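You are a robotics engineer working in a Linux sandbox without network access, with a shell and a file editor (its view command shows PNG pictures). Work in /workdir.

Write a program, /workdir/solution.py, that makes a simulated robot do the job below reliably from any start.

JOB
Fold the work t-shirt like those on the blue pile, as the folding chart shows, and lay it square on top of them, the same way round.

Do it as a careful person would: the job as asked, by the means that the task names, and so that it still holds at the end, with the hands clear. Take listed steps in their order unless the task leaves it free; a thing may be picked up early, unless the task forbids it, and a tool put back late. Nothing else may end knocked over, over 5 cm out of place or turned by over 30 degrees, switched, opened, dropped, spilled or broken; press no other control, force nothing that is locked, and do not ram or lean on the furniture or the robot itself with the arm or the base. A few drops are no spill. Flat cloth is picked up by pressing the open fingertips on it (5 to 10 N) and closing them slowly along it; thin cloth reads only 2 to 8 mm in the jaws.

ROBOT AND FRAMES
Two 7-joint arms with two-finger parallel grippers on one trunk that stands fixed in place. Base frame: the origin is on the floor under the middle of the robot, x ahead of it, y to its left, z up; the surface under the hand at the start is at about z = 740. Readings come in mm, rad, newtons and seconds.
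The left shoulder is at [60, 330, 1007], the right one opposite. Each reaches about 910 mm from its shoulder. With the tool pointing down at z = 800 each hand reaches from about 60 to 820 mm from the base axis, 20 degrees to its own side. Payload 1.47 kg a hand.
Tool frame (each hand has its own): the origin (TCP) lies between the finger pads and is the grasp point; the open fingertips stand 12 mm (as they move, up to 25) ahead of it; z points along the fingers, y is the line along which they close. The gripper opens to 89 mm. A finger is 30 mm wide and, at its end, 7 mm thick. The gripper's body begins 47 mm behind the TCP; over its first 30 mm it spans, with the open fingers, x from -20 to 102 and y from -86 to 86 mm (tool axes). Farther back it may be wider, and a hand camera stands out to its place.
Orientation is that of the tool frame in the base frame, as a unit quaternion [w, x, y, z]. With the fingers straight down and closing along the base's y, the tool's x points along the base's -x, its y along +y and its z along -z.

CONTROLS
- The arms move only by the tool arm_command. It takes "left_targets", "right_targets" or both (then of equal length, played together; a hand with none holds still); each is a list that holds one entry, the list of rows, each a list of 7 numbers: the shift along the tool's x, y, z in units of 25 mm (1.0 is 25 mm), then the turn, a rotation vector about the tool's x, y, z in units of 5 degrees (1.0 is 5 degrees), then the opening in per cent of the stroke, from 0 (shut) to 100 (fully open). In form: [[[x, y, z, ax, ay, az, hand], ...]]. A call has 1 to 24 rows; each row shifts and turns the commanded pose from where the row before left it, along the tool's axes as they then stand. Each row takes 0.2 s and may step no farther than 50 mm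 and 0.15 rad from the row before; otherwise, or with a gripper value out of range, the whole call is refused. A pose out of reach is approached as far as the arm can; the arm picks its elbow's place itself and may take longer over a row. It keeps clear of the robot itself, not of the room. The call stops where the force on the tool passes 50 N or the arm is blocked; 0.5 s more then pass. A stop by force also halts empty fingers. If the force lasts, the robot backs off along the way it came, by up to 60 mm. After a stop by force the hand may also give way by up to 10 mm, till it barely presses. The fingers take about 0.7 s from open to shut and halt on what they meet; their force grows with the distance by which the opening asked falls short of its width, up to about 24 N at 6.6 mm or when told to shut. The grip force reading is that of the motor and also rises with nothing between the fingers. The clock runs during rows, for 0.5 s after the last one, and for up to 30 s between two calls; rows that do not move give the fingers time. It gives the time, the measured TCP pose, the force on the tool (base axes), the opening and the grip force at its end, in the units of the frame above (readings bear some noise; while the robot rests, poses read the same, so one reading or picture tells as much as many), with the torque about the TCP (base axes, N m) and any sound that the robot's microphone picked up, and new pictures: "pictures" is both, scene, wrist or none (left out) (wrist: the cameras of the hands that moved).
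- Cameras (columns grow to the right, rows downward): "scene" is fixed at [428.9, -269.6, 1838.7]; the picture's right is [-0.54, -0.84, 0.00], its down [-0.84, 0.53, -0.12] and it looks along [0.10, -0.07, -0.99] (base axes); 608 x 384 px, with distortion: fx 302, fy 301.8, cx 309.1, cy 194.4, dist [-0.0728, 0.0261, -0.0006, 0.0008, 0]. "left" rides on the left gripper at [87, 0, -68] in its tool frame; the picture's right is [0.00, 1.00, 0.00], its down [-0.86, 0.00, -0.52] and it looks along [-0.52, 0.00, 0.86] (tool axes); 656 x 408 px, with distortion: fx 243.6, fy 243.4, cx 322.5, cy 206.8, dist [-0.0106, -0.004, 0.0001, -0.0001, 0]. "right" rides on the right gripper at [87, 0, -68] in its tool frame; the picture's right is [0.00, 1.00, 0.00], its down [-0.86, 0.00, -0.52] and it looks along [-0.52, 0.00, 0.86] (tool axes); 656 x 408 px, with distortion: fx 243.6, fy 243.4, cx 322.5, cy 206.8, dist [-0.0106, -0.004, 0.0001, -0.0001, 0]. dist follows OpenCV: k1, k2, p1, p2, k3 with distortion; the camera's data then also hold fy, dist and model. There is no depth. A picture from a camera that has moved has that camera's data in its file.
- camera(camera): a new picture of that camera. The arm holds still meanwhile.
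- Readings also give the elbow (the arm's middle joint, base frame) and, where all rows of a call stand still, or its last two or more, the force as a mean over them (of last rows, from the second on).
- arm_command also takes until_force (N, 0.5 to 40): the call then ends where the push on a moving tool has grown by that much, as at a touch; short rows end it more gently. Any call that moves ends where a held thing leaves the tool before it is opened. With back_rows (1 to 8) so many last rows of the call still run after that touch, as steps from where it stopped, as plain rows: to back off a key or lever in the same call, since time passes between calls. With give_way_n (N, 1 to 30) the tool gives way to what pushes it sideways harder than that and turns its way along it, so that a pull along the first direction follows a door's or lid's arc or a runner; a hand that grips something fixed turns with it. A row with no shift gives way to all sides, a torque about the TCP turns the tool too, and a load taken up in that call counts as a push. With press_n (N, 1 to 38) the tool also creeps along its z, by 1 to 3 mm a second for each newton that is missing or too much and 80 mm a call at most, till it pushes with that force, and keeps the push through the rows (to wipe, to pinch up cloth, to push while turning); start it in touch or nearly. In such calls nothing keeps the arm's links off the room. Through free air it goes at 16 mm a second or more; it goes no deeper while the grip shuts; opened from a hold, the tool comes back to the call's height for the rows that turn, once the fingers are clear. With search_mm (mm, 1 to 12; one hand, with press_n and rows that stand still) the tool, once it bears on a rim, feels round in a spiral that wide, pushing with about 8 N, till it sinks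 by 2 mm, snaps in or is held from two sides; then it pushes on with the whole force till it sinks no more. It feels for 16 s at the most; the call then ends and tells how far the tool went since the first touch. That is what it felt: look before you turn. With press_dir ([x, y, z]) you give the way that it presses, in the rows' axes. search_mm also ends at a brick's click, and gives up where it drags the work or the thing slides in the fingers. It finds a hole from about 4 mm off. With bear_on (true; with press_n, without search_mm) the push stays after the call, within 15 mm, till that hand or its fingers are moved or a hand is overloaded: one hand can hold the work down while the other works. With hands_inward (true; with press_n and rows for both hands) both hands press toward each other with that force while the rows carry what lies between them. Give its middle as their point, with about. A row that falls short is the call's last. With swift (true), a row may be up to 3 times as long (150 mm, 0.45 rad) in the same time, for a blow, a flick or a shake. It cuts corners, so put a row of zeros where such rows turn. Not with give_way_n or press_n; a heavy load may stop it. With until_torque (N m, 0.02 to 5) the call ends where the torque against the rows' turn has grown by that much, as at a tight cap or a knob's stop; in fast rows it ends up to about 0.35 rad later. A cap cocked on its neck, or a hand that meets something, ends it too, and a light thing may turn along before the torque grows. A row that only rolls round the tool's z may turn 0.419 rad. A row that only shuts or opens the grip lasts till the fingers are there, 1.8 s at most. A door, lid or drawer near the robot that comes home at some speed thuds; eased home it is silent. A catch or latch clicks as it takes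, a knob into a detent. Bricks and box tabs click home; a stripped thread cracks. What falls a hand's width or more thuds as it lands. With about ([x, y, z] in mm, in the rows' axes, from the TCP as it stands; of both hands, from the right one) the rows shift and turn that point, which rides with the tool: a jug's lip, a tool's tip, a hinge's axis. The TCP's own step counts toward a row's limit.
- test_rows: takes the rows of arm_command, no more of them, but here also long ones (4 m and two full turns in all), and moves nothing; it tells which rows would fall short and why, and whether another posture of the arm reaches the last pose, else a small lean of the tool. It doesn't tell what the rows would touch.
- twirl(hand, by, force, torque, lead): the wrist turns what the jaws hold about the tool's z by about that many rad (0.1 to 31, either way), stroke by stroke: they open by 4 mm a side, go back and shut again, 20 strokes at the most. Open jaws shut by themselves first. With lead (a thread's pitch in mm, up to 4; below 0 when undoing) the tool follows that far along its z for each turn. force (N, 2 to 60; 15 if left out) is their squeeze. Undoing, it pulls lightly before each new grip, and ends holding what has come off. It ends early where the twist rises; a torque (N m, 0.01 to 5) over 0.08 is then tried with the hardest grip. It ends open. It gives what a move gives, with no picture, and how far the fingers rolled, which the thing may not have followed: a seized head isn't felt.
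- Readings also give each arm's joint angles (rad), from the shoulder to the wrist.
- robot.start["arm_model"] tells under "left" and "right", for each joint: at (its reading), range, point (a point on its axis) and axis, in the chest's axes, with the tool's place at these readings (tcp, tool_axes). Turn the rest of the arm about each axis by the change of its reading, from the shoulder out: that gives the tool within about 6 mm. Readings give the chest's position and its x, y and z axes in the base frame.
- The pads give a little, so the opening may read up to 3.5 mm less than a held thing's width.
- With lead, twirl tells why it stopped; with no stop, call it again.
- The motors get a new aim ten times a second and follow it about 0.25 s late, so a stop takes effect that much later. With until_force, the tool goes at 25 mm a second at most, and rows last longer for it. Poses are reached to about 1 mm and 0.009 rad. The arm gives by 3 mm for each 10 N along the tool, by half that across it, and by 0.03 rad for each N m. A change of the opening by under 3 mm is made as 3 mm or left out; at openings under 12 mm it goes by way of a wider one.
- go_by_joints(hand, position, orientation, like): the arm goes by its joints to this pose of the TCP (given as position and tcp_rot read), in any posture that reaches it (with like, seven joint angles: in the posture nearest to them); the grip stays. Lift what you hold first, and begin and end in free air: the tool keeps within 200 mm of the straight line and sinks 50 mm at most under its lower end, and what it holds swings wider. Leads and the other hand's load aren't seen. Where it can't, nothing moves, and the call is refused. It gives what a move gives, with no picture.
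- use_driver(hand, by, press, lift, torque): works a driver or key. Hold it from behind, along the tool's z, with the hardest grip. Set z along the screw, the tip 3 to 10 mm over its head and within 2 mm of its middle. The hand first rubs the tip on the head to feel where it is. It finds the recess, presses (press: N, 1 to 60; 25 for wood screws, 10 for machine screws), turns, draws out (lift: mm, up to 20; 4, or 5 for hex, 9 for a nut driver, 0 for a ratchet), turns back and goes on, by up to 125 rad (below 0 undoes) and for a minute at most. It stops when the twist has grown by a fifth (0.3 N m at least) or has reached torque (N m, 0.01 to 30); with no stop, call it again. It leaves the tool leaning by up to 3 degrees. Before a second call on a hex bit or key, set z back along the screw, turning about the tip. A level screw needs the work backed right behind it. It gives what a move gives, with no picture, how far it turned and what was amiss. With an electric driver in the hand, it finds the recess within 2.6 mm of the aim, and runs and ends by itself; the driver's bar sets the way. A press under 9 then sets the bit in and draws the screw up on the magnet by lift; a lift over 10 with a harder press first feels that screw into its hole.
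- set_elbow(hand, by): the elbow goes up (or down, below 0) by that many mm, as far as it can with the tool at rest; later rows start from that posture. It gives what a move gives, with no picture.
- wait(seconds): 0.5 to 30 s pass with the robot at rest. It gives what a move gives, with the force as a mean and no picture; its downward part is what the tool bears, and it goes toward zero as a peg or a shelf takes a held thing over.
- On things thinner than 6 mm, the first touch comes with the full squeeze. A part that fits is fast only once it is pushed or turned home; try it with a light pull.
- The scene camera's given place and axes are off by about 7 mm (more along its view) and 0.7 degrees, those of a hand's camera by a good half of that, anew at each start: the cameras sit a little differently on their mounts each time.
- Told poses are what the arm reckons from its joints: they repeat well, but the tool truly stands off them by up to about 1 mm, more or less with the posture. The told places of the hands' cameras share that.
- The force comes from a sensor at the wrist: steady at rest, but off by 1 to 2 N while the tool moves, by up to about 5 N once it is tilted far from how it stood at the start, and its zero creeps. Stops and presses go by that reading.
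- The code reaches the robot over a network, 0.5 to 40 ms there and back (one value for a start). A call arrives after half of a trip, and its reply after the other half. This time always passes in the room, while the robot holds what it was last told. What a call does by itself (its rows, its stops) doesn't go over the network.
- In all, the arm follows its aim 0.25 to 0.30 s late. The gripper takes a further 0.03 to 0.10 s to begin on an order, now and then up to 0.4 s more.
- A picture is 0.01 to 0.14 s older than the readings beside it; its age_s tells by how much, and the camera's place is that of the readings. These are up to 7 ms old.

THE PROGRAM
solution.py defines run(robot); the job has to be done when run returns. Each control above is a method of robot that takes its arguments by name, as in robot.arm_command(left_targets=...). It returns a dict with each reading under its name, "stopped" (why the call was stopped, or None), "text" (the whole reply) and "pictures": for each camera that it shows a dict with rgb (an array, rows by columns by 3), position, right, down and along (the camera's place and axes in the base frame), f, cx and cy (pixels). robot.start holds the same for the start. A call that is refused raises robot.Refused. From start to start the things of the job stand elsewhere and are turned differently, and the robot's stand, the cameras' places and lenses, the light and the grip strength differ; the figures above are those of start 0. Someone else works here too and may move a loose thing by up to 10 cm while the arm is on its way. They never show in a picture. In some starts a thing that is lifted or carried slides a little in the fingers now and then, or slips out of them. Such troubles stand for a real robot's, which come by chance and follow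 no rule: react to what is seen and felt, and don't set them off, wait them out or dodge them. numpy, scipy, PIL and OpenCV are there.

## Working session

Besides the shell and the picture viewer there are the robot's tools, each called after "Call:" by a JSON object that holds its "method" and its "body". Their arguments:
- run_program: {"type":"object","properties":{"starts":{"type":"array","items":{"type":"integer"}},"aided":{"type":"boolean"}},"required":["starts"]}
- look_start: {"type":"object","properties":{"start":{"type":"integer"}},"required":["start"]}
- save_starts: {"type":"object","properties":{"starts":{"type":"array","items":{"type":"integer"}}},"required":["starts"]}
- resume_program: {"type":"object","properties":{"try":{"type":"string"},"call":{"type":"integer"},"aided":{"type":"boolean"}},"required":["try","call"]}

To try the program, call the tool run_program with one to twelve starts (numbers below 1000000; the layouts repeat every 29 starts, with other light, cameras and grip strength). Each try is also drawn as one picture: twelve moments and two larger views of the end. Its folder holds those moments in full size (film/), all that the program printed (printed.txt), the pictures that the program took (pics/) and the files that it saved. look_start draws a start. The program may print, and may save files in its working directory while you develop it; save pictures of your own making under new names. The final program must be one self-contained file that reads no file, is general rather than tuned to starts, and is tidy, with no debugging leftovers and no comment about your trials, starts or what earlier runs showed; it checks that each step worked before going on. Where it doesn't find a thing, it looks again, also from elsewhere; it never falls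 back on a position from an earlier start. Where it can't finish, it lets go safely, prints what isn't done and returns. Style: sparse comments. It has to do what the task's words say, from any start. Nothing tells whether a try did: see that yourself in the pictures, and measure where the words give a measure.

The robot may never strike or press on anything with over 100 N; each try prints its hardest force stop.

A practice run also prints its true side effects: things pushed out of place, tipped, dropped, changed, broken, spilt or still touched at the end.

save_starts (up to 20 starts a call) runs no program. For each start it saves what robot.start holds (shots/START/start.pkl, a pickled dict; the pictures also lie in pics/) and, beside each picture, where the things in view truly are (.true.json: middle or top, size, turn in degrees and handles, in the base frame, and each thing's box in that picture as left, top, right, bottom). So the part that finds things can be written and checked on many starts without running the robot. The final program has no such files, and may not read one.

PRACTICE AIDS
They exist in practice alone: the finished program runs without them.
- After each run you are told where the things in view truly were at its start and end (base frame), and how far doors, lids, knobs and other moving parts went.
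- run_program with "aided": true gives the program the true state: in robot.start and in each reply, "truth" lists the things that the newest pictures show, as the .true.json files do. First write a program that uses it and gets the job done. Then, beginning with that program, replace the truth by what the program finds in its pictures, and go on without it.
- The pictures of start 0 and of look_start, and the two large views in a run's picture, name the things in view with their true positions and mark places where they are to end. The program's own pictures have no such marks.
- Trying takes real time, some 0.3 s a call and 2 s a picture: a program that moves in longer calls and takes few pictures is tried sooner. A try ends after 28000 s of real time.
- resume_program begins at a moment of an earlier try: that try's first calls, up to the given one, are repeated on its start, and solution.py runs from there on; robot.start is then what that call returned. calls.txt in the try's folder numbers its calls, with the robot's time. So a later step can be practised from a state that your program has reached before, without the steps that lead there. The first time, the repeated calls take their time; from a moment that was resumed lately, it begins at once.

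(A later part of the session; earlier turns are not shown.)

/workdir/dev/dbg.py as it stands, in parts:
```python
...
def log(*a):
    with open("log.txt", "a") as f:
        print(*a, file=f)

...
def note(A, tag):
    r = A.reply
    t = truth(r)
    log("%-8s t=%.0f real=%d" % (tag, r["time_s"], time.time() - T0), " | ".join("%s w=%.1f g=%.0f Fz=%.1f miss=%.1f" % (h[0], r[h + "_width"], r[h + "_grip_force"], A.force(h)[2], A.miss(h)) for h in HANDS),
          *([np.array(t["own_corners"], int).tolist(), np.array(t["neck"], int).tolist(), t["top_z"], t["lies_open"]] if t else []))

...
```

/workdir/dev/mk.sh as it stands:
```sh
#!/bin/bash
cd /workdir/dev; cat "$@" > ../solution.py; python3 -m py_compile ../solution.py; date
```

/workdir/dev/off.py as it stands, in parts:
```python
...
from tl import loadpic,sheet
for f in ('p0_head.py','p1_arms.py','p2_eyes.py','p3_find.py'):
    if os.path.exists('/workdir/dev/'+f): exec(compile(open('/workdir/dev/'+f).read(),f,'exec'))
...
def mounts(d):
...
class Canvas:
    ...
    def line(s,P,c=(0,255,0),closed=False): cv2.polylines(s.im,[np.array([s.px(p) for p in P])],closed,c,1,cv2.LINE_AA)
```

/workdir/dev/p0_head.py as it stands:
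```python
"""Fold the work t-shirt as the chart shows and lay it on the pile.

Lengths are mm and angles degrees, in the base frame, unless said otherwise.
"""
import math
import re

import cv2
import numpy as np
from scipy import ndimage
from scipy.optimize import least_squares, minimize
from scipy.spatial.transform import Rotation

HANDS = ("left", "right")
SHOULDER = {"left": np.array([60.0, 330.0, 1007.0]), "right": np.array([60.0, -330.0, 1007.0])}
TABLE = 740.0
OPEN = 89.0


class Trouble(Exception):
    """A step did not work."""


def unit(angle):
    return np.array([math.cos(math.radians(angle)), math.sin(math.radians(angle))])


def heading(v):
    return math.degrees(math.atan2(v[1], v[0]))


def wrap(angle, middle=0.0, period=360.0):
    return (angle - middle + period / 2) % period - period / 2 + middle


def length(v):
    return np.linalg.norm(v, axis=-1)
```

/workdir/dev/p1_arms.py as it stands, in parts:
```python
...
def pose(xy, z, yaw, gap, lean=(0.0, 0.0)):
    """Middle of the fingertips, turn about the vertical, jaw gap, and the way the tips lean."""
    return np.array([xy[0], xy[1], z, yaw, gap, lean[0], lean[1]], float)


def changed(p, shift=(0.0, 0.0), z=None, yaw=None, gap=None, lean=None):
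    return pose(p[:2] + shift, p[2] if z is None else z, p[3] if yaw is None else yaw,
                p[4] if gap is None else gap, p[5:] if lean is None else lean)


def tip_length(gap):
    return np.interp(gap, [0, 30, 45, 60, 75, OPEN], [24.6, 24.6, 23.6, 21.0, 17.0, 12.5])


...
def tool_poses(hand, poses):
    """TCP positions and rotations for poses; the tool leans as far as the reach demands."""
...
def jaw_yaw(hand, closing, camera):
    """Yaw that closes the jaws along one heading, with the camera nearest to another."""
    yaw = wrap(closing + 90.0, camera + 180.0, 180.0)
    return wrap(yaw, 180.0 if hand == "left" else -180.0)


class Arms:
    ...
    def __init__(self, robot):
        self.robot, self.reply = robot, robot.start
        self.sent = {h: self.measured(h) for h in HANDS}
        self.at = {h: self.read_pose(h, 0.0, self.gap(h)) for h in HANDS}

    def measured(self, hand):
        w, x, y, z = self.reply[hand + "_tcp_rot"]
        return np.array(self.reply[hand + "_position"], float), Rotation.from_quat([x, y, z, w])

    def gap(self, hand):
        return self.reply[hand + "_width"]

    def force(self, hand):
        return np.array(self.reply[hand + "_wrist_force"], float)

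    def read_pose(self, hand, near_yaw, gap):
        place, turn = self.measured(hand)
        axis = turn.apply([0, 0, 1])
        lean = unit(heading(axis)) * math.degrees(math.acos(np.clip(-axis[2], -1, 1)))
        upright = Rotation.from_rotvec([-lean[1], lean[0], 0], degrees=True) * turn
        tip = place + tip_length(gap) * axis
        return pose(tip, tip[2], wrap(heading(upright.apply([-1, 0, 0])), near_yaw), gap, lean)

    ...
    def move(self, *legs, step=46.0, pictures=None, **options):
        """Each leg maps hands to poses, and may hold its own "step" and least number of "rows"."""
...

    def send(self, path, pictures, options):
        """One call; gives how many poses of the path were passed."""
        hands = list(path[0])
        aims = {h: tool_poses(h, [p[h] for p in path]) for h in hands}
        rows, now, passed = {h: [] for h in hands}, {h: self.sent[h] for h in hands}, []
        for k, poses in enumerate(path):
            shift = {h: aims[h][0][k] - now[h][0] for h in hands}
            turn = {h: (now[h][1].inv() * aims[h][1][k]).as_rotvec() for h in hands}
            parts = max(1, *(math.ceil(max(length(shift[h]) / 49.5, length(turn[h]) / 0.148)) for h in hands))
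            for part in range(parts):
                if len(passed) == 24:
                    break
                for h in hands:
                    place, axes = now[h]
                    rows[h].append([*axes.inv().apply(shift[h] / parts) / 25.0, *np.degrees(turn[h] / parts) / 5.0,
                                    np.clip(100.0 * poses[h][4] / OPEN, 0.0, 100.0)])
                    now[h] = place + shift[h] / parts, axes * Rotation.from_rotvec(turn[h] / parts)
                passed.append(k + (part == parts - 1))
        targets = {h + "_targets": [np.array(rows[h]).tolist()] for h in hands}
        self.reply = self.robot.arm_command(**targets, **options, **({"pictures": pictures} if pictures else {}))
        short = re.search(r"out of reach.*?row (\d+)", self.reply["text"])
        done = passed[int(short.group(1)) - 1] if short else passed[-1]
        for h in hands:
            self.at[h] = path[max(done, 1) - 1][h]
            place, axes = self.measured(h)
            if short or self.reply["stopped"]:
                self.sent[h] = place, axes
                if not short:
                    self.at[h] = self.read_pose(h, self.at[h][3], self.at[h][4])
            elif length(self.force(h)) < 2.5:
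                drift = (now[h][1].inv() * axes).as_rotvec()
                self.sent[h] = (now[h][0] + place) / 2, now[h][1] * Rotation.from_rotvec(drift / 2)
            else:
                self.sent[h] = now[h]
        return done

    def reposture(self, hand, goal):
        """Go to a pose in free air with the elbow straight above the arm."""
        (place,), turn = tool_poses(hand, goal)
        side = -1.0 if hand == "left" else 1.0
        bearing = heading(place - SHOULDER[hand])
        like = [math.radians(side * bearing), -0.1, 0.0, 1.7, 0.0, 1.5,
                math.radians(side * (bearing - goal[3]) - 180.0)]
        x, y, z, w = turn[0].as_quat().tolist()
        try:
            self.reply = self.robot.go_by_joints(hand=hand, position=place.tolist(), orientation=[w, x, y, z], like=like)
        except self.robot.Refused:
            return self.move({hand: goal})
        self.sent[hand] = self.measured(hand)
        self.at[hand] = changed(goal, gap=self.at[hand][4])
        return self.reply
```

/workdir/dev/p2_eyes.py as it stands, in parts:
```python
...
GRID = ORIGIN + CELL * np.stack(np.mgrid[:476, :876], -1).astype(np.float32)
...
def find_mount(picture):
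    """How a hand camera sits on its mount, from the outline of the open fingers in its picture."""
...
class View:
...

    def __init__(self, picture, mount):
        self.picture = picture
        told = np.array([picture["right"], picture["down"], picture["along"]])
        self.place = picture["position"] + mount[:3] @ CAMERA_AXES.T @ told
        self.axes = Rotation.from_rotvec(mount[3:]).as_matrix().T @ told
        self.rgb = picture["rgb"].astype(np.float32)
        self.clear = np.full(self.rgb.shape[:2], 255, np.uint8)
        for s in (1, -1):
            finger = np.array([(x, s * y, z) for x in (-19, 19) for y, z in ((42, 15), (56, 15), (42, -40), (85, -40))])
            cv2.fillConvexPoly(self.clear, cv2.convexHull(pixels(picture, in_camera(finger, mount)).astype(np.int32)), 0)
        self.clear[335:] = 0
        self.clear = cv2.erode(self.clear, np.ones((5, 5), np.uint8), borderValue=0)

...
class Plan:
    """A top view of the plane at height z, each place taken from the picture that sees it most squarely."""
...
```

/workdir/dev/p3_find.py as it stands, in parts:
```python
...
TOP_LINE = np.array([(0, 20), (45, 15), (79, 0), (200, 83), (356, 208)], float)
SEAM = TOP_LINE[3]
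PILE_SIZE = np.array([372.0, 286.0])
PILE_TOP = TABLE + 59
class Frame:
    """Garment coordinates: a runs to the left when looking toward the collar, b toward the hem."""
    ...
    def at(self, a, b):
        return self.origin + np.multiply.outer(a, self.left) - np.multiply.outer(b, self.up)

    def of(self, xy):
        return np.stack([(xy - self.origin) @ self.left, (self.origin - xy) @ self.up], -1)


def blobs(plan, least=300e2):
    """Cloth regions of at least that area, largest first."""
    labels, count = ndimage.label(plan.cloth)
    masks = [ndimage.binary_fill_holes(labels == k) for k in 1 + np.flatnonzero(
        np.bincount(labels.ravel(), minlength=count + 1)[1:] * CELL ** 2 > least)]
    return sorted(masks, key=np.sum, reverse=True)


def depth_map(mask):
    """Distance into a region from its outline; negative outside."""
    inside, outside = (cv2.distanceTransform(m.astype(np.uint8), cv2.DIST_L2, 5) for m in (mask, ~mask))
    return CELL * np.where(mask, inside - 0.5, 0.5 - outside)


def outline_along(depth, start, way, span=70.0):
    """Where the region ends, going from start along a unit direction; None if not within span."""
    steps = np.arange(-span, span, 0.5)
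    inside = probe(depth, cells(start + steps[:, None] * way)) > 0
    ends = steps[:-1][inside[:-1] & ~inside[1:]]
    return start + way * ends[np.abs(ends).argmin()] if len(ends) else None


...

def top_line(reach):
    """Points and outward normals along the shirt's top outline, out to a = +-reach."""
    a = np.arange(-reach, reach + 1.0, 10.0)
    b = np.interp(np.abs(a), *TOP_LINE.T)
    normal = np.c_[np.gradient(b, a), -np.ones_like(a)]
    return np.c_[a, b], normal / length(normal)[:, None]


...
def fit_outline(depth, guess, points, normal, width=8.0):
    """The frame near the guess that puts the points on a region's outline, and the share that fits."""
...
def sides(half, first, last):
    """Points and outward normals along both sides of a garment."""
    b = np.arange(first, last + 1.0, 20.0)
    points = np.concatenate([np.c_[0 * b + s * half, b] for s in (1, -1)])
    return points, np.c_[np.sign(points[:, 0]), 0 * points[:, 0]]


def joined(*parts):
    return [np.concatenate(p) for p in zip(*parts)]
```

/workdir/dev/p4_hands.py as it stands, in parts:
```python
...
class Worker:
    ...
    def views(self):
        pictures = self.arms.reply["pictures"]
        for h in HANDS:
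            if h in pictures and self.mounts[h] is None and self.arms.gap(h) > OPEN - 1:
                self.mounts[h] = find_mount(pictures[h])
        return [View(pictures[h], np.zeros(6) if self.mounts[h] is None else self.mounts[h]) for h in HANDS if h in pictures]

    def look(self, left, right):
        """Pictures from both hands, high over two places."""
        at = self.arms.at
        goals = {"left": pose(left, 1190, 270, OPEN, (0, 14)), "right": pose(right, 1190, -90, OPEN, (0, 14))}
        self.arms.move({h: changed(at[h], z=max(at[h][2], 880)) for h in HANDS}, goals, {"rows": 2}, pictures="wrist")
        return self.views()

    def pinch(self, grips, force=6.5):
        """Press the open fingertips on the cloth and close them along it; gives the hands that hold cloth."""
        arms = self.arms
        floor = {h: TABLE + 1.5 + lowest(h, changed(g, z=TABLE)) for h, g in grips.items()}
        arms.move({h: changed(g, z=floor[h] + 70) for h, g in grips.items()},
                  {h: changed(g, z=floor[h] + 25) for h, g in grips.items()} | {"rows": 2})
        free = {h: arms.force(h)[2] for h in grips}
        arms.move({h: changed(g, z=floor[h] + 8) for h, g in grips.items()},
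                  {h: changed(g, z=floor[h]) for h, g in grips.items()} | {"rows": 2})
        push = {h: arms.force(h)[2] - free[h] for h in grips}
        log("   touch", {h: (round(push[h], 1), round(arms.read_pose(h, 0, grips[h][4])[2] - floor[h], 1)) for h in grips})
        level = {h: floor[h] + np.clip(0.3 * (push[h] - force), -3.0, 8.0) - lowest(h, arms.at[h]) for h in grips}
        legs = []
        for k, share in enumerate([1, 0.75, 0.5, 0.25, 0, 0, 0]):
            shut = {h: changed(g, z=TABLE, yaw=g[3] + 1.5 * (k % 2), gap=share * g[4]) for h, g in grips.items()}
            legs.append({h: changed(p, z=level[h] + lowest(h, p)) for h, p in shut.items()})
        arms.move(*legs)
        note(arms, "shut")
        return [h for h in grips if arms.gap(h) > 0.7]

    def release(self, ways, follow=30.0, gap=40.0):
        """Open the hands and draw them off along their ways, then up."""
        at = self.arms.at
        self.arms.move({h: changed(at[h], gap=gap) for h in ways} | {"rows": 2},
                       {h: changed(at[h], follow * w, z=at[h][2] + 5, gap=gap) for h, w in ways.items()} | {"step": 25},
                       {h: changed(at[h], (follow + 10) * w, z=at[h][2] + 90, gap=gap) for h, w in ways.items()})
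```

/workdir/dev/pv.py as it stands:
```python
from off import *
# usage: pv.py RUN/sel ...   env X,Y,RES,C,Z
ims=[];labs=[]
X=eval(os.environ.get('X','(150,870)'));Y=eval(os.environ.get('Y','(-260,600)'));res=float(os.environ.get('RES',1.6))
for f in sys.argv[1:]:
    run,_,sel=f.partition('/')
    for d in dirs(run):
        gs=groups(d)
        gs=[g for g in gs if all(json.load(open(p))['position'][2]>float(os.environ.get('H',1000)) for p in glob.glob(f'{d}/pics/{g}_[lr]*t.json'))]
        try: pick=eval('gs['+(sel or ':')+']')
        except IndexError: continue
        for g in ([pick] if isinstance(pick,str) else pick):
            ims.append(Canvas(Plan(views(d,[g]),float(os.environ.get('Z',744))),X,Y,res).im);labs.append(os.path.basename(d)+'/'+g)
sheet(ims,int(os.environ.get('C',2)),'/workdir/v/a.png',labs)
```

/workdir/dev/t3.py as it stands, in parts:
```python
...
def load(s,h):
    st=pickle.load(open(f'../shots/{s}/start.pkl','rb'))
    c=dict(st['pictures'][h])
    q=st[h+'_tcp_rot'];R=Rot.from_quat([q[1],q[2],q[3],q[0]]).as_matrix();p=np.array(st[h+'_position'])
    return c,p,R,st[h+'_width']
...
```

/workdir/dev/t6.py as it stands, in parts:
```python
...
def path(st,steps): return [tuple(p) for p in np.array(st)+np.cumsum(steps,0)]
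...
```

View /workdir/v/a.png

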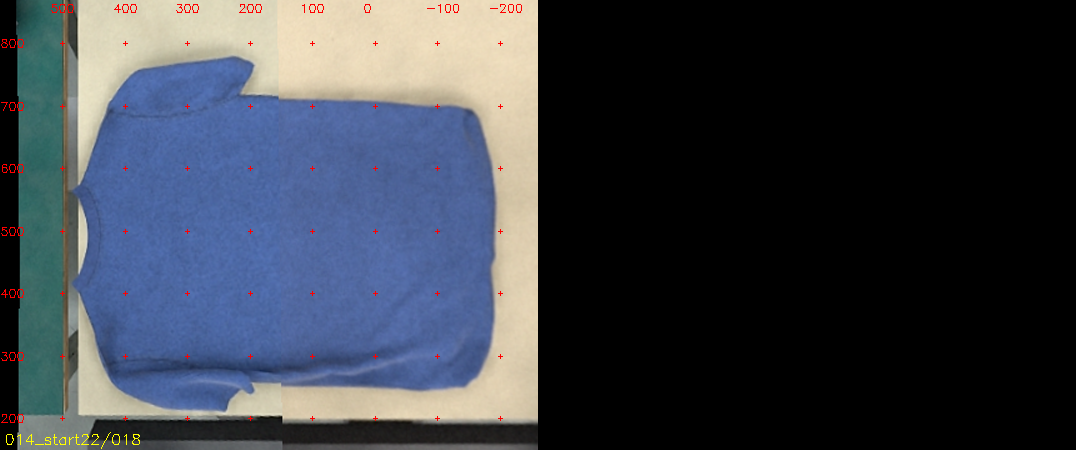

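View /workdir/start0/pics/000_scene.png

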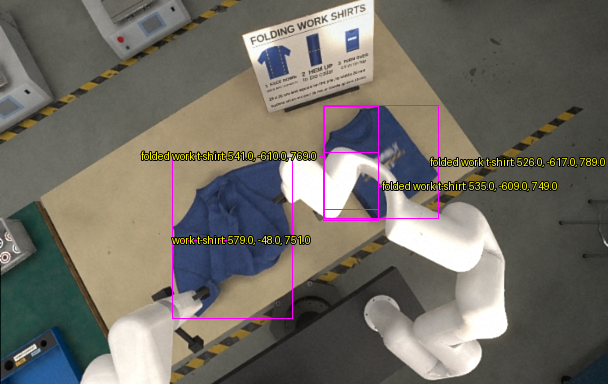

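```bash
cd /workdir/dev && python3 - <<'E'
import re
s=open('p1_arms.py').read()
s=s.replace("self.at = {h: self.read_pose(h, 0.0, self.gap(h)) for h in HANDS}","self.at = {h: self.read_pose(h, MID_YAW[h], self.gap(h)) for h in HANDS}")
s=s.replace('return wrap(yaw, 180.0 if hand == "left" else -180.0)','return wrap(yaw, MID_YAW[hand])')
open('p1_arms.py','w').write(s)
s=open('p0_head.py').read()
s=s.replace('TABLE = 740.0','MID_YAW = {"left": 168.0, "right": -168.0}\nTABLE = 740.0')
open('p0_head.py','w').write(s)
s=open('p3_find.py').read()
s=s.replace("SEAM = TOP_LINE[3]\n","LAID_LINE = np.array([(0, 22), (45, 16), (78, 0), (110, 20), (140, 32), (200, 54)], float)\nHALF_BODY = 228.0\nBODY_LENGTH = 672.0\n")
s=s.replace("def top_line(reach):","def top_line(reach, line=TOP_LINE):").replace("b = np.interp(np.abs(a), *TOP_LINE.T)","b = np.interp(np.abs(a), *line.T)")
open('p3_find.py','w').write(s)
s=open('p4_hands.py').read()
s=s.replace("def pinch(self, grips, force=6.5):","def pinch(self, grips, still=None, force=6.5):")
s=s.replace("""            shut = {h: changed(g, z=TABLE, yaw""","""            shut = {h: changed(g, (still or {}).get(h, 0.0) * (1 - share) * g[4] / 2, z=TABLE, yaw""")
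s=s.replace("""    def release(""",'''    def swing(self, goals, height, step=25.0, **options):
        """Carry what the hands hold over to the goals in an arc."""
        starts = {h: self.arms.at[h] for h in goals}
        legs = []
        for turn in np.linspace(0, math.pi, 7)[1:]:
            share = (1 - math.cos(turn)) / 2
            legs.append({h: p + share * (goals[h] - p) + [0, 0, height * math.sin(turn), 0, 0, 0, 0] for h, p in starts.items()})
        self.arms.move(*legs, step=step, **options)

    def release(''')
open('p4_hands.py','w').write(s)
E
cat > x2.py <<'E'

FOLD = 143.0
def body(plan, guess=None):
    mask = blobs(plan)[0]
    depth = depth_map(mask)
    if guess is None:
        pts = GRID[mask]
        guess = Frame((np.median(pts[:, 0]), pts[:, 1].max()), 90)
    F, score = fit_outline(depth, guess, *joined(top_line(190, LAID_LINE), sides(HALF_BODY, 340, 620)))
    log("body", F.origin.round(), round(F.angle, 1), round(score, 2))
    return F, depth

def fold_side(W, F, depth, s, gap=40, bite=10):
    A = W.arms
    out = s * F.left
    edge = outline_along(depth, F.at(s * HALF_BODY, 620), out)
    log("edge", F.of(edge).round())
    spots = {"left": F.at(s * 200, 105), "right": edge - bite * out}
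    grips = {h: pose(p, 0, jaw_yaw(h, heading(out), 90 if h == "left" else -90), gap) for h, p in spots.items()}
    held = W.pinch(grips, {h: -out for h in HANDS})
    goals = {}
    for h, t in (("left", 4), ("right", -4)):
        a, b = F.of(A.at[h][:2])
        goals[h] = changed(A.at[h], -2 * (s * a - FOLD) * out + t * F.up, z=TABLE + 12)
    W.swing(goals, 35, pictures="both")
    note(A, "over")
    W.release({h: -out for h in HANDS}, follow=35)

def run(robot):
    W = Worker(robot)
    F, depth = body(Plan(W.views()))
    for s in (-1, 1):
        fold_side(W, F, depth, s)
    plan = Plan(W.look(F.at(0, 200), F.at(0, 560)))
    note(W.arms, "look")
E
./mk.sh p0_head.py p1_arms.py p2_eyes.py p3_find.py p4_hands.py dbg.py x2.py
```

```text
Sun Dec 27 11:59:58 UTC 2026
```

Call:
{"method": "resume_program", "body": {"try": "014_start22", "call": 14, "aided": true}}

```text
start 22: the program crashed; ended at 64 s after 11 calls; force stops 1, the hardest at 50 N; side effects: ws tee is still touched; picture: runs/015_start22/film.png
truly, at the start (base frame, mm): work t-shirt middle [447.0, -110.0, 751.0], its own corners (two of the hem, then the upper outer ends) [[600.0, -95.0, 766.0], [351.0, -1.0, 790.0], [562.0, -402.0, 741.0], [329.0, 193.0, 741.0]], the middle of its top edge [624.0, -25.0, 742.0], 47% lying open
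truly, at the end (base frame, mm): work t-shirt middle [467.0, 169.0, 747.0], its own corners (two of the hem, then the upper outer ends) [[567.0, -150.0, 764.0], [291.0, -155.0, 741.0], [253.0, 314.0, 741.0], [692.0, 322.0, 741.0]], the middle of its top edge [489.0, 463.0, 742.0], 72% lying open
Traceback (most recent call last):
  File "solution.py", line 558, in run
    fold_side(W, F, depth, s)
    ~~~~~~~~~^^^^^^^^^^^^^^^^
  File "solution.py", line 545, in fold_side
    held = W.pinch(grips, {h: -out for h in HANDS})
  File "solution.py", line 477, in pinch
    arms.move(*legs)
    ~~~~~~~~~^^^^^^^
  File "solution.py", line 154, in move
    raise Trouble("a move was stopped: " + self.reply["stopped"])
<run_path>.Trouble: a move was stopped: stopped in row 4 (left hand): the force on the tool passed its limit at 50 N (the readings are from after the stop); the commanded pose is now the measured one
```

```bash
cd /workdir/dev && cat ../runs/015_start22/log.txt; tail -12 ../runs/015_start22/calls.txt; ls ../runs/015_start22 ../runs/015_start22/film ../runs/015_start22/pics
```

```text
body [492. 484.] 88.5 0.96
edge [-222.  620.]
   touch {'left': (np.float64(2.0), np.float64(2.2)), 'right': (np.float64(3.5), np.float64(2.2))}
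shut     t=54 real=287 l w=3.8 g=9 Fz=5.6 miss=3.2 | r w=4.5 g=28 Fz=4.8 miss=4.3 [[670, -131, 741], [288, -156, 742], [250, 309, 741], [702, 319, 741]] [491, 462, 742] 772.0 0.86
over     t=56 real=311 l w=3.8 g=9 Fz=0.8 miss=0.2 | r w=4.5 g=28 Fz=1.9 miss=1.8 [[571, -133, 749], [288, -156, 742], [250, 309, 741], [692, 322, 741]] [489, 463, 742] 779.0 0.73
edge [224. 620.]
  ! t=61.2 right hand out of reach, approached as far as the arm can: row 1 (row 1: the arm would meet the robot's body; short by 6.0 mm and 0.0 rad)
  ! t=62.0 right hand out of reach, approached as far as the arm can: row 1 (row 1: the arm would meet the robot's body; short by 15.0 mm and 0.0 rad)
   touch {'left': (np.float64(3.6), np.float64(1.5)), 'right': (np.float64(0.1), np.float64(14.6))}
  ! t=62.8 right hand out of reach, approached as far as the arm can: row 1 (row 1: the arm would meet the robot's body; short by 17.0 mm and 0.0 rad)
  ! t=64.0 stops so far: 1, the hardest at 50 N
  ! t=64.0 stopped in row 4 (left hand): the force on the tool passed its limit at 50 N (the readings are from after the stop); the commanded pose is now the measured one
14 42.6 s arm_command
15 49.0 s arm_command
16 50.2 s arm_command
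17 52.0 s arm_command
18 54.0 s arm_command
19 56.1 s arm_command
20 58.3 s arm_command
21 60.5 s arm_command
22 61.2 s arm_command
23 62.0 s arm_command
24 62.8 s arm_command
25 64.0 s arm_command
../runs/015_start22:
calls.txt
film
film.png
log.txt
pics
printed.txt
solution.py

../runs/015_start22/film:
00_0s.png
01_5s.png
02_10s.png
03_17s.png
04_27s.png
05_36s.png
06_36s.png
07_43s.png
08_49s.png
09_56s.png
10_61s.png
11_64s.png

../runs/015_start22/pics:
020_left.json
020_left.png
020_right.json
020_right.png
027_left.json
027_left.png
027_right.json
027_right.png
027_scene.json
027_scene.png
```

View /workdir/runs/015_start22/film.png

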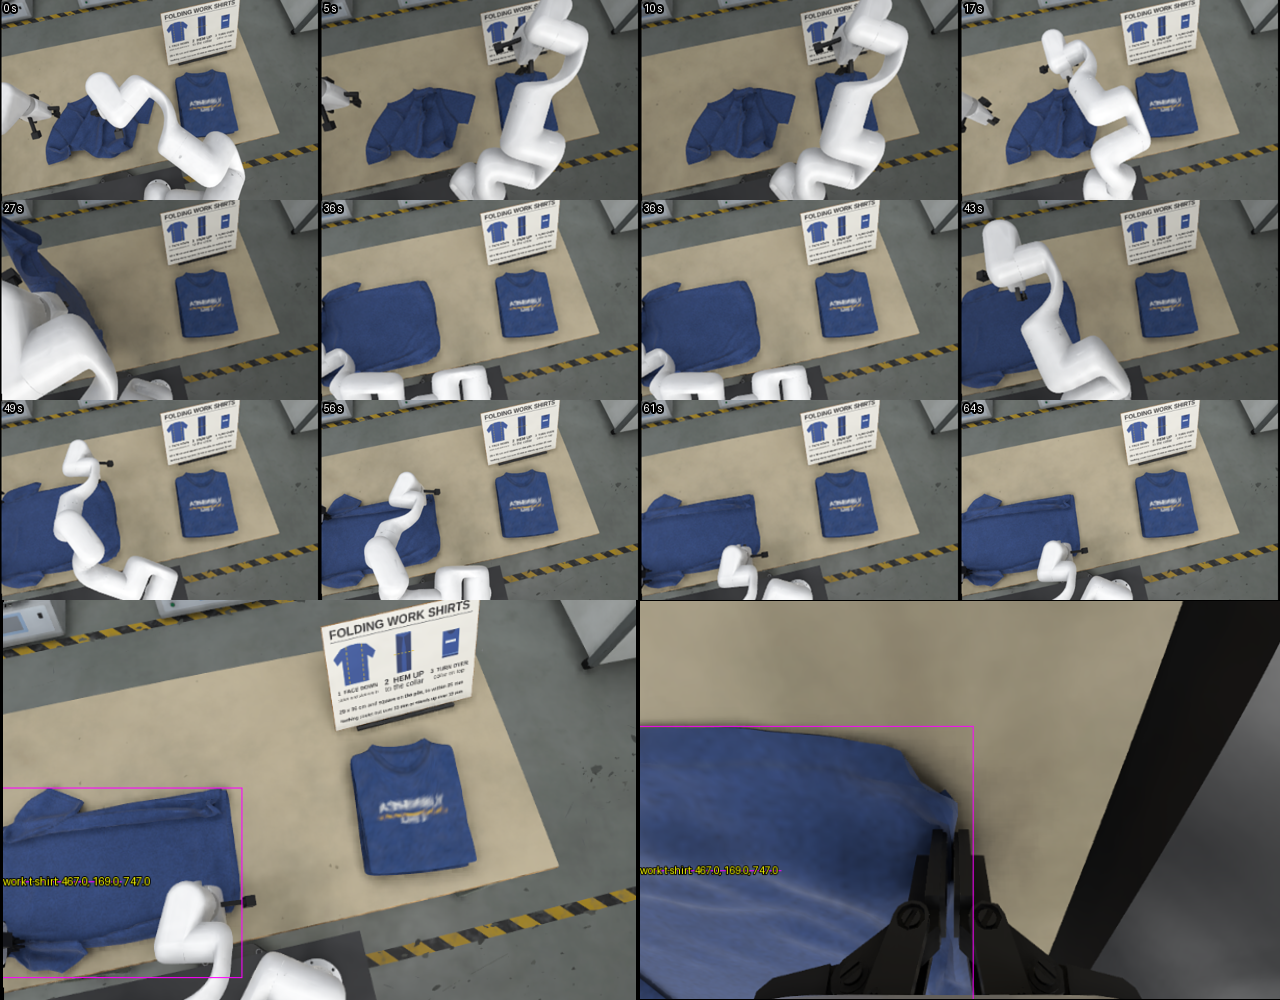

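```bash
cd /workdir/dev && cat >> dbg.py <<'E'

def trial(A, h, legs):
    now, rows = A.sent[h], []
    for p in legs:
        (place,), turn = tool_poses(h, p); turn = turn[0]
        rows.append([*now[1].inv().apply(place - now[0]) / 25, *np.degrees((now[1].inv() * turn).as_rotvec()) / 5, 100 * p[4] / OPEN])
        now = place, turn
    return A.robot.test_rows(**{h + "_targets": [np.array(rows).tolist()]})["text"]
E
cat > x3.py <<'E'
def run(robot):
    W = Worker(robot); A = W.arms
    log({h: A.at[h].round() for h in HANDS}, A.reply["left_joint angles"], A.reply["right_joint angles"])
    log([ (j["range"]) for j in robot.start["arm_model"]["left"]["joints"]] if "arm_model" in robot.start else robot.start.keys())
    for yaw in (-90, -180, -270):
      for y in (-100, -135, -180, -230):
        for x in (260, 275, 290, 305, 320):
            t = trial(A, "right", [pose((450, y), 820, (yaw + A.at["right"][3]) / 2, 40), pose((x, y), 820, yaw, 40), pose((x, y), 741, yaw, 40)])
            log("R", yaw, x, y, t[:150].replace("\n", " "))
            if "short" not in t: break
    for yaw in (270, 180, 90):
      for y in (330, 380):
        for x in (260, 275, 290, 305, 320):
            t = trial(A, "left", [pose((450, y), 820, (yaw + A.at["left"][3]) / 2, 40), pose((x, y), 820, yaw, 40), pose((x, y), 741, yaw, 40)])
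            log("L", yaw, x, y, t[:150].replace("\n", " "))
            if "short" not in t: break
    A.move({"left": pose((292, 380), 812, 268, 40)}, {"left": pose((292, 380), 760, 268, 40)})
    for k in range(5):
        A.move({"left": pose((292 + 6 * k, 380), 760, 268 + 1.5 * (k % 2), 40)})
        log(A.read_pose("left", 268, 40).round(1), A.reply["left_joint angles"], A.reply["left_elbow"])
E
./mk.sh p0_head.py p1_arms.py p2_eyes.py p3_find.py p4_hands.py dbg.py x3.py
```

```text
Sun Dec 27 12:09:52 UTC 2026
```

Call:
{"method": "resume_program", "body": {"try": "015_start22", "call": 20, "aided": true}}

```text
start 22: the program crashed; ended at 58 s after 0 calls; force stops 0; side effects: none; picture: runs/016_start22/film.png
truly, at the start (base frame, mm): work t-shirt middle [447.0, -110.0, 751.0], its own corners (two of the hem, then the upper outer ends) [[600.0, -95.0, 766.0], [351.0, -1.0, 790.0], [562.0, -402.0, 741.0], [329.0, 193.0, 741.0]], the middle of its top edge [624.0, -25.0, 742.0], 47% lying open
truly, at the end (base frame, mm): work t-shirt middle [465.0, 168.0, 747.0], its own corners (two of the hem, then the upper outer ends) [[567.0, -150.0, 764.0], [288.0, -156.0, 742.0], [250.0, 309.0, 741.0], [692.0, 322.0, 741.0]], the middle of its top edge [489.0, 463.0, 742.0], 74% lying open; ball bearing middle [865.0, 619.0, 750.0], turned -92.0 degrees; ball bearing middle [859.0, 678.0, 750.0], turned -83.0 degrees
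Traceback (most recent call last):
  File "solution.py", line 535, in run
    W = Worker(robot); A = W.arms
  File "solution.py", line 445, in __init__
    self.mounts = {h: find_mount(robot.start["pictures"][h]) for h in HANDS}
                                 ~~~~~~~~~~~~~~~~~~~~~~~^^^
KeyError: 'left'
```

```bash
cd /workdir/dev && cat ../runs/016_start22/log.txt | cut -c1-170
```

```text
cat: ../runs/016_start22/log.txt: No such file or directory
```

```bash
cd /workdir/dev && python3 - <<'E'
s=open('p4_hands.py').read()
s=s.replace("""        self.mounts = {h: find_mount(robot.start["pictures"][h]) for h in HANDS}
""","""        self.mounts = dict.fromkeys(HANDS)
        self.views()
""")
open('p4_hands.py','w').write(s)
s=open('x3.py').read()
s=s.replace("""    log([ (j["range"]) for j in robot.start["arm_model"]["left"]["joints"]] if "arm_model" in robot.start else robot.start.keys())\n""","")
open('x3.py','w').write(s)
E
./mk.sh p0_head.py p1_arms.py p2_eyes.py p3_find.py p4_hands.py dbg.py x3.py; python3 -c "
import pickle;s=pickle.load(open('/workdir/shots/0/start.pkl','rb'));print(s['arm_model']['left'])"
```

```text
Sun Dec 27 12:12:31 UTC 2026
{'at': [0.50143, -0.06388, 0.04259, 1.91864, 0.00279, 1.28701, -2.59862], 'range': [[-3.05433, 3.05433], [-2.02458, 2.05949], [-3.05433, 3.05433], [-0.05236, 3.15905], [-3.05433, 3.05433], [-1.65806, 3.10669], [-3.05433, 3.05433]], 'point': [[60.0, 330.0, 0.0], [60.0, 330.0, 0.0], [43.6, 339.0, 292.4], [88.4, 311.9, 295.8], [388.4, 130.6, 274.2], [388.4, 130.6, 274.2], [453.4, 91.3, 177.2]], 'axis': [[0.0, 0.0, -1.0], [0.4807, 0.8769, 0.0], [0.056, -0.0307, -0.998], [0.5175, 0.8557, 0.0027], [-0.8218, 0.4961, 0.2801], [0.5168, 0.8561, 0.0], [0.0002, -0.0001, 1.0]], 'slides': [False, False, False, False, False, False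, False], 'tcp': [453.4, 91.3, 27.4], 'tool_axes': [[-1.0, 0.0002, 0.0002], [0.0002, 1.0, 0.0001], [-0.0002, 0.0001, -1.0]]}
```

Call:
{"method": "resume_program", "body": {"try": "015_start22", "call": 20, "aided": true}}

```text
start 22: the program ran to its end; ended at 65 s after 24 calls; force stops 0; side effects: none; picture: runs/017_start22/film.png
truly, at the start (base frame, mm): work t-shirt middle [447.0, -110.0, 751.0], its own corners (two of the hem, then the upper outer ends) [[600.0, -95.0, 766.0], [351.0, -1.0, 790.0], [562.0, -402.0, 741.0], [329.0, 193.0, 741.0]], the middle of its top edge [624.0, -25.0, 742.0], 47% lying open
truly, at the end (base frame, mm): work t-shirt middle [465.0, 168.0, 747.0], its own corners (two of the hem, then the upper outer ends) [[567.0, -150.0, 764.0], [288.0, -156.0, 742.0], [250.0, 309.0, 741.0], [692.0, 322.0, 741.0]], the middle of its top edge [489.0, 463.0, 742.0], 74% lying open
```

```bash
cd /workdir/dev && cat ../runs/017_start22/log.txt | cut -c1-170
```

```text
{'left': array([550., 382., 841., 268.,  40.,   0.,   0.]), 'right': array([ 523., -140.,  842., -271.,   40.,    0.,    0.])} [-0.681, 0.243, 0.6, 2.101, -0.187, 0.846, 
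R -90 260 -100 every row is in reach
R -90 260 -135 every row is in reach
R -90 260 -180 every row is in reach
R -90 260 -230 every row is in reach
R -180 260 -100 every row is in reach
R -180 260 -135 every row is in reach
R -180 260 -180 every row is in reach
R -180 260 -230 every row is in reach
R -270 260 -100 every row is in reach
R -270 260 -135 every row is in reach
R -270 260 -180 every row is in reach
R -270 260 -230 every row is in reach
L 270 260 330 every row is in reach
L 270 260 380 every row is in reach
L 180 260 330 every row is in reach
L 180 260 380 every row is in reach
L 90 260 330 every row is in reach
L 90 260 380 every row is in reach
[ 2.922e+02  3.790e+02  7.602e+02  2.679e+02  4.000e+01 -1.000e-01
 -2.000e-01] [-0.585, -0.44, 0.51, 3.044, 0.433, 0.531, 1.038] [5.0, 263.0, 1292.1]
[2.984e+02 3.800e+02 7.602e+02 2.694e+02 4.000e+01 0.000e+00 2.000e-01] [-0.604, -0.415, 0.532, 3.026, 0.421, 0.517, 1.08] [12.1, 263.8, 1292.9]
[3.040e+02 3.798e+02 7.600e+02 2.684e+02 4.000e+01 0.000e+00 2.000e-01] [-0.613, -0.391, 0.538, 3.009, 0.405, 0.508, 1.075] [17.9, 268.0, 1295.0]
[ 3.101e+02  3.796e+02  7.601e+02  2.694e+02  4.000e+01  4.000e-01
 -4.000e-01] [-0.62, -0.368, 0.534, 2.993, 0.41, 0.497, 1.08] [24.2, 272.0, 1297.1]
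[ 3.160e+02  3.805e+02  7.600e+02  2.679e+02  4.000e+01 -1.000e-01
  2.000e-01] [-0.641, -0.339, 0.553, 2.971, 0.372, 0.492, 1.089] [32.1, 275.1, 1298.0]
```

```bash
cd /workdir/dev && python3 - <<'E'
s=open('p1_arms.py').read()
old=s[s.index("    def send(self"):s.index("    def reposture")]
new='''    def send(self, path, pictures, options):
        """One call; gives how many poses of the path were passed."""
        hands = list(path[0])
        aims = {h: tool_poses(h, [p[h] for p in path]) for h in hands}
        rows, trace, passed = {h: [] for h in hands}, {h: [self.sent[h]] for h in hands}, []
        for k, poses in enumerate(path):
            shift = {h: aims[h][0][k] - trace[h][-1][0] for h in hands}
            turn = {h: (trace[h][-1][1].inv() * aims[h][1][k]).as_rotvec() for h in hands}
            parts = max(1, *(math.ceil(max(length(shift[h]) / 49.5, length(turn[h]) / 0.148)) for h in hands))
            for part in range(min(parts, 24 - len(passed))):
                for h in hands:
                    place, axes = trace[h][-1]
                    rows[h].append([*axes.inv().apply(shift[h] / parts) / 25.0, *np.degrees(turn[h] / parts) / 5.0,
                                    np.clip(100.0 * poses[h][4] / OPEN, 0.0, 100.0)])
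                    trace[h].append((place + shift[h] / parts, axes * Rotation.from_rotvec(turn[h] / parts)))
                passed.append(k + (part == parts - 1))
        targets = {h + "_targets": [np.array(rows[h]).tolist()] for h in hands}
        self.reply = self.robot.arm_command(**targets, **options, **({"pictures": pictures} if pictures else {}))
        short = dict(re.findall(r"(left|right) hand out of reach.*?row (\\d+)", self.reply["text"]))
        last = min(map(int, short.values()), default=len(passed))
        for h in hands:
            self.at[h] = path[max(passed[last - 1], 1) - 1][h]
            (place, axes), (aim, aim_axes) = self.measured(h), trace[h][last]
            if h in short:
                self.sent[h] = place, axes
            elif self.reply["stopped"] and not short:
                self.sent[h] = place, axes
                self.at[h] = self.read_pose(h, self.at[h][3], self.at[h][4])
            elif length(self.force(h)) < 2.5:
                self.sent[h] = (aim + place) / 2, aim_axes * Rotation.from_rotvec((aim_axes.inv() * axes).as_rotvec() / 2)
            else:
                self.sent[h] = aim, aim_axes
        return passed[last - 1]

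'''
s=s.replace(old,new)
open('p1_arms.py','w').write(s)
s=open('x2.py').read()
s=s[:s.index("def run(")]
s+='''
def flip_sleeve(W, F, plan, s):
    A = W.arms
    out = s * F.left
    ab = F.of(GRID[blobs(plan)[0]])
    ab = ab[(ab[:, 1] < 380) & (s * ab[:, 0] > FOLD + 15)]
    tip = (s * ab[:, 0]).max()
    b = ab[s * ab[:, 0] > tip - 30, 1].mean()
    log("sleeve", round(tip), round(b))
    W.pinch({"left": pose(F.at(s * (tip - 15), b), 0, jaw_yaw("left", heading(out), 90), 40)}, {"left": -out})
    a = s * F.of(A.at["left"][:2])[0]
    W.swing({"left": changed(A.at["left"], -2 * (a - 86) * out, z=TABLE + 15)}, 0.6 * (a - 86))
    note(A, "flip")
    W.release({"left": -out}, follow=35)

def drag(W, F, by):
    A = W.arms
    out = -F.left
    grips = {h: pose(F.at(-FOLD + 5, b), 0, jaw_yaw(h, heading(out), 90), 40) for h, b in (("left", 150), ("right", 570))}
    W.pinch(grips, {h: -out for h in HANDS})
    A.move({h: changed(A.at[h], z=TABLE + 8) for h in HANDS}, {h: changed(A.at[h], by * out, z=TABLE + 8) for h in HANDS}, step=20)
    note(A, "drag")
    W.release({h: out for h in HANDS}, follow=15)

def run(robot):
    W = Worker(robot)
    F = Frame((492, 484), 88.5)
    look = lambda: Plan(W.look(F.at(0, 200), F.at(0, 560)))
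    flip_sleeve(W, F, look(), -1)
    look()
    drag(W, F, 75)
    F = Frame(F.at(-75, 0), F.angle)
    look()
    note(W.arms, "look")
'''
open('x2.py','w').write(s)
E
./mk.sh p0_head.py p1_arms.py p2_eyes.py p3_find.py p4_hands.py dbg.py x2.py
```

```text
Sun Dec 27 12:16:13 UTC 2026
```

Call:
{"method": "resume_program", "body": {"try": "015_start22", "call": 20, "aided": true}}

```text
start 22: the program ran to its end; ended at 94 s after 14 calls; force stops 0; side effects: none; picture: runs/018_start22/film.png
truly, at the start (base frame, mm): work t-shirt middle [447.0, -110.0, 751.0], its own corners (two of the hem, then the upper outer ends) [[600.0, -95.0, 766.0], [351.0, -1.0, 790.0], [562.0, -402.0, 741.0], [329.0, 193.0, 741.0]], the middle of its top edge [624.0, -25.0, 742.0], 47% lying open
truly, at the end (base frame, mm): work t-shirt middle [499.0, 170.0, 746.0], its own corners (two of the hem, then the upper outer ends) [[609.0, -158.0, 759.0], [319.0, -145.0, 742.0], [252.0, 312.0, 741.0], [543.0, 317.0, 762.0]], the middle of its top edge [548.0, 465.0, 742.0], 73% lying open
```

```bash
cd /workdir/dev && cat ../runs/018_start22/log.txt | cut -c1-200; RES=1.5 python3 pv.py 018
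```

```text
sleeve 233 182
   touch {'left': (np.float64(2.9), np.float64(2.5))}
shut     t=72 real=67 l w=3.5 g=28 Fz=3.9 miss=4.2 | r w=88.5 g=0 Fz=0.0 miss=0.6 [[567, -150, 764], [288, -156, 742], [250, 309, 741], [689, 325, 741]] [489, 463, 742] 775.0 0.73
flip     t=76 real=113 l w=3.5 g=28 Fz=0.5 miss=0.3 | r w=88.5 g=0 Fz=-0.4 miss=0.5 [[556, -162, 765], [288, -156, 742], [250, 309, 741], [478, 322, 757]] [489, 463, 742] 775.0 0.7
   touch {'left': (np.float64(6.1), np.float64(3.1)), 'right': (np.float64(5.1), np.float64(3.2))}
shut     t=86 real=169 l w=3.1 g=28 Fz=5.1 miss=4.9 | r w=3.1 g=5 Fz=4.4 miss=4.6 [[558, -161, 762], [288, -156, 742], [250, 309, 741], [476, 321, 763]] [489, 464, 742] 772.0 0.69
drag     t=88 real=195 l w=3.1 g=28 Fz=0.0 miss=1.0 | r w=2.8 g=4 Fz=0.0 miss=0.5 [[610, -155, 758], [319, -145, 742], [252, 312, 741], [544, 316, 763]] [548, 465, 742] 769.0 0.73
look     t=94 real=217 l w=88.5 g=0 Fz=-0.2 miss=1.3 | r w=88.9 g=0 Fz=0.3 miss=0.6 [[609, -158, 759], [319, -145, 742], [252, 312, 741], [543, 317, 762]] [548, 465, 742] 769.0 0.73
```

View /workdir/v/a.png

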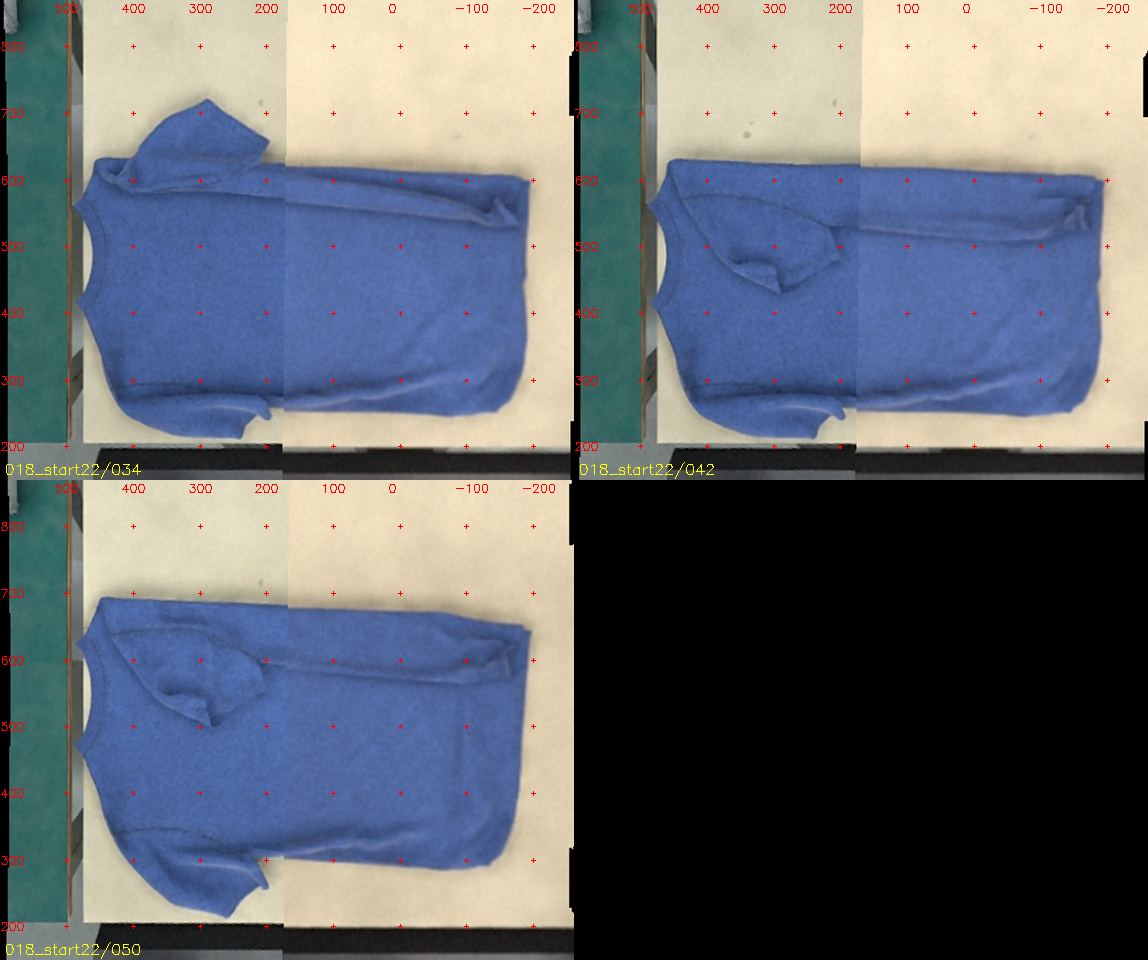

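```bash
cd /workdir/dev && python3 - <<'E'
s=open('p2_eyes.py').read()
s=s.replace("def __init__(self, picture, mount):","def __init__(self, picture, mount, gap=OPEN):")
s=s.replace("""            finger = np.array([(x, s * y, z) for x in (-19, 19) for y, z in ((42, 15), (56, 15), (42, -40), (85, -40))])
""","""            tip = tip_length(gap) + 2.5
            finger = np.array([(x, s * (gap / 2 + y), z) for x in (-19, 19) for y, z in ((-2, tip), (12, tip), (-2, -40), (40, -40))])
""")
open('p2_eyes.py','w').write(s)
s=open('p4_hands.py').read()
s=s.replace("else self.mounts[h]) for h in HANDS if h in pictures]","else self.mounts[h], self.arms.gap(h))\n                for h in HANDS if h in pictures]")
open('p4_hands.py','w').write(s)
s=open('x2.py').read()
s=s[:s.index("def run(")]
s=s.replace("jaw_yaw(h, heading(out), 90 if h == \"left\" else -90)","jaw_yaw(h, heading(out), 90)")
s=s.replace("def fold_side(W, F, depth, s, gap=40, bite=10):","def fold_side(W, F, depth, s, lines, gap=40, bite=10):").replace("(s * a - FOLD)","(s * a - lines[h])").replace('W.swing(goals, 35, pictures="both")','W.swing(goals, 35)')
s+='''
def fold_hem(W, F, depth):
    A = W.arms
    grips = {}
    for h, s in (("left", 1), ("right", -1)):
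        side = F.of(outline_along(depth, F.at(s * FOLD, 620), s * F.left))[0]
        edge = outline_along(depth, F.at(side - s * 22, BODY_LENGTH), -F.up)
        log("hem", round(side), F.of(edge).round())
        grips[h] = pose(edge + 14 * F.up, 0, jaw_yaw(h, F.angle, 0), 50)
    W.pinch(grips)
    held = {h: F.of(A.at[h][:2]) for h in HANDS}
    def at(F, b, z):
        return {h: changed(A.at[h], F.at(held[h][0], b) - A.at[h][:2], z=z) for h in HANDS}
    b0 = np.mean([held[h][1] for h in HANDS])
    A.move(at(F, b0, 800), at(F, b0 + 30, 1040), at(F, b0 - 120, 1030), {"rows": 2}, step=30, pictures="both")
    note(A, "up")
    plan = Plan(W.views())
    pts = F.of(GRID[plan.cloth]); top = np.percentile(pts[(np.abs(pts[:, 0]) < 100) & (pts[:, 1] > 0), 1], 0.1)
    G, score = fit_outline(depth_map(plan.cloth), Frame(F.at(0, top), F.angle), *joined(top_line(130, LAID_LINE), sides(FOLD, 70, 200)))
    log("collar", G.origin.round(), round(G.angle, 1), round(score, 2))
    G = Frame(G.origin, F.angle)
    A.move(at(G, 240, 960), at(G, 130, 860), at(G, 75, 765), step=30, pictures="both")
    note(A, "down")
    W.release({h: F.up for h in HANDS}, follow=25)
    return G

def run(robot):
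    W = Worker(robot)
    plan = Plan(W.views())
    depth = depth_map(blobs(plan)[0])
    F, score = fit_outline(depth, Frame((550, 484), 88.5), *joined(top_line(130, LAID_LINE), [v[len(v) // 2:] for v in sides(FOLD, 70, 560)]))
    log("half", F.origin.round(), round(F.angle, 1), round(score, 2))
    look = lambda: Plan(W.look(F.at(0, 200), F.at(0, 560)))
    fold_side(W, F, depth, 1, {"left": 146, "right": 153})
    flip_sleeve(W, F, look(), 1)
    plan = look()
    depth = depth_map(blobs(plan)[0])
    F, score = fit_outline(depth, F, *joined(top_line(130, LAID_LINE), sides(FOLD, 70, 620)))
    log("strip", F.origin.round(), round(F.angle, 1), round(score, 2))
    G = fold_hem(W, F, depth)
    W.look(G.at(0, 130), G.at(0, 480))
    note(W.arms, "look")
'''
open('x2.py','w').write(s)
E
./mk.sh p0_head.py p1_arms.py p2_eyes.py p3_find.py p4_hands.py dbg.py x2.py; tail -1 ../runs/018_start22/calls.txt
```

```text
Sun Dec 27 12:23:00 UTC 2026
34 94.3 s arm_command
```

Call:
{"method": "resume_program", "body": {"try": "018_start22", "call": 34, "aided": true}}

```text
start 22: the program crashed; ended at 141 s after 23 calls; force stops 0; side effects: ws tee is still touched; picture: runs/019_start22/film.png
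truly, at the start (base frame, mm): work t-shirt middle [447.0, -110.0, 751.0], its own corners (two of the hem, then the upper outer ends) [[600.0, -95.0, 766.0], [351.0, -1.0, 790.0], [562.0, -402.0, 741.0], [329.0, 193.0, 741.0]], the middle of its top edge [624.0, -25.0, 742.0], 47% lying open
truly, at the end (base frame, mm): work t-shirt middle [555.0, 108.0, 798.0], its own corners (two of the hem, then the upper outer ends) [[610.0, -70.0, 1024.0], [412.0, -74.0, 1023.0], [621.0, 250.0, 758.0], [572.0, 226.0, 754.0]], the middle of its top edge [560.0, 382.0, 742.0], 41% lying open
Traceback (most recent call last):
  File "solution.py", line 626, in run
    G = fold_hem(W, F, depth)
  File "solution.py", line 601, in fold_hem
    A.move(at(F, b0, 800), at(F, b0 + 30, 1040), at(F, b0 - 120, 1030), {"rows": 2}, step=30, pictures="both")
    ~~~~~~^^^^^^^^^^^^^^^^^^^^^^^^^^^^^^^^^^^^^^^^^^^^^^^^^^^^^^^^^^^^^^^^^^^^^^^^^^^^^^^^^^^^^^^^^^^^^^^^^^^^
  File "solution.py", line 157, in move
    raise Trouble("an arm cannot get where it should")
<run_path>.Trouble: an arm cannot get where it should
```

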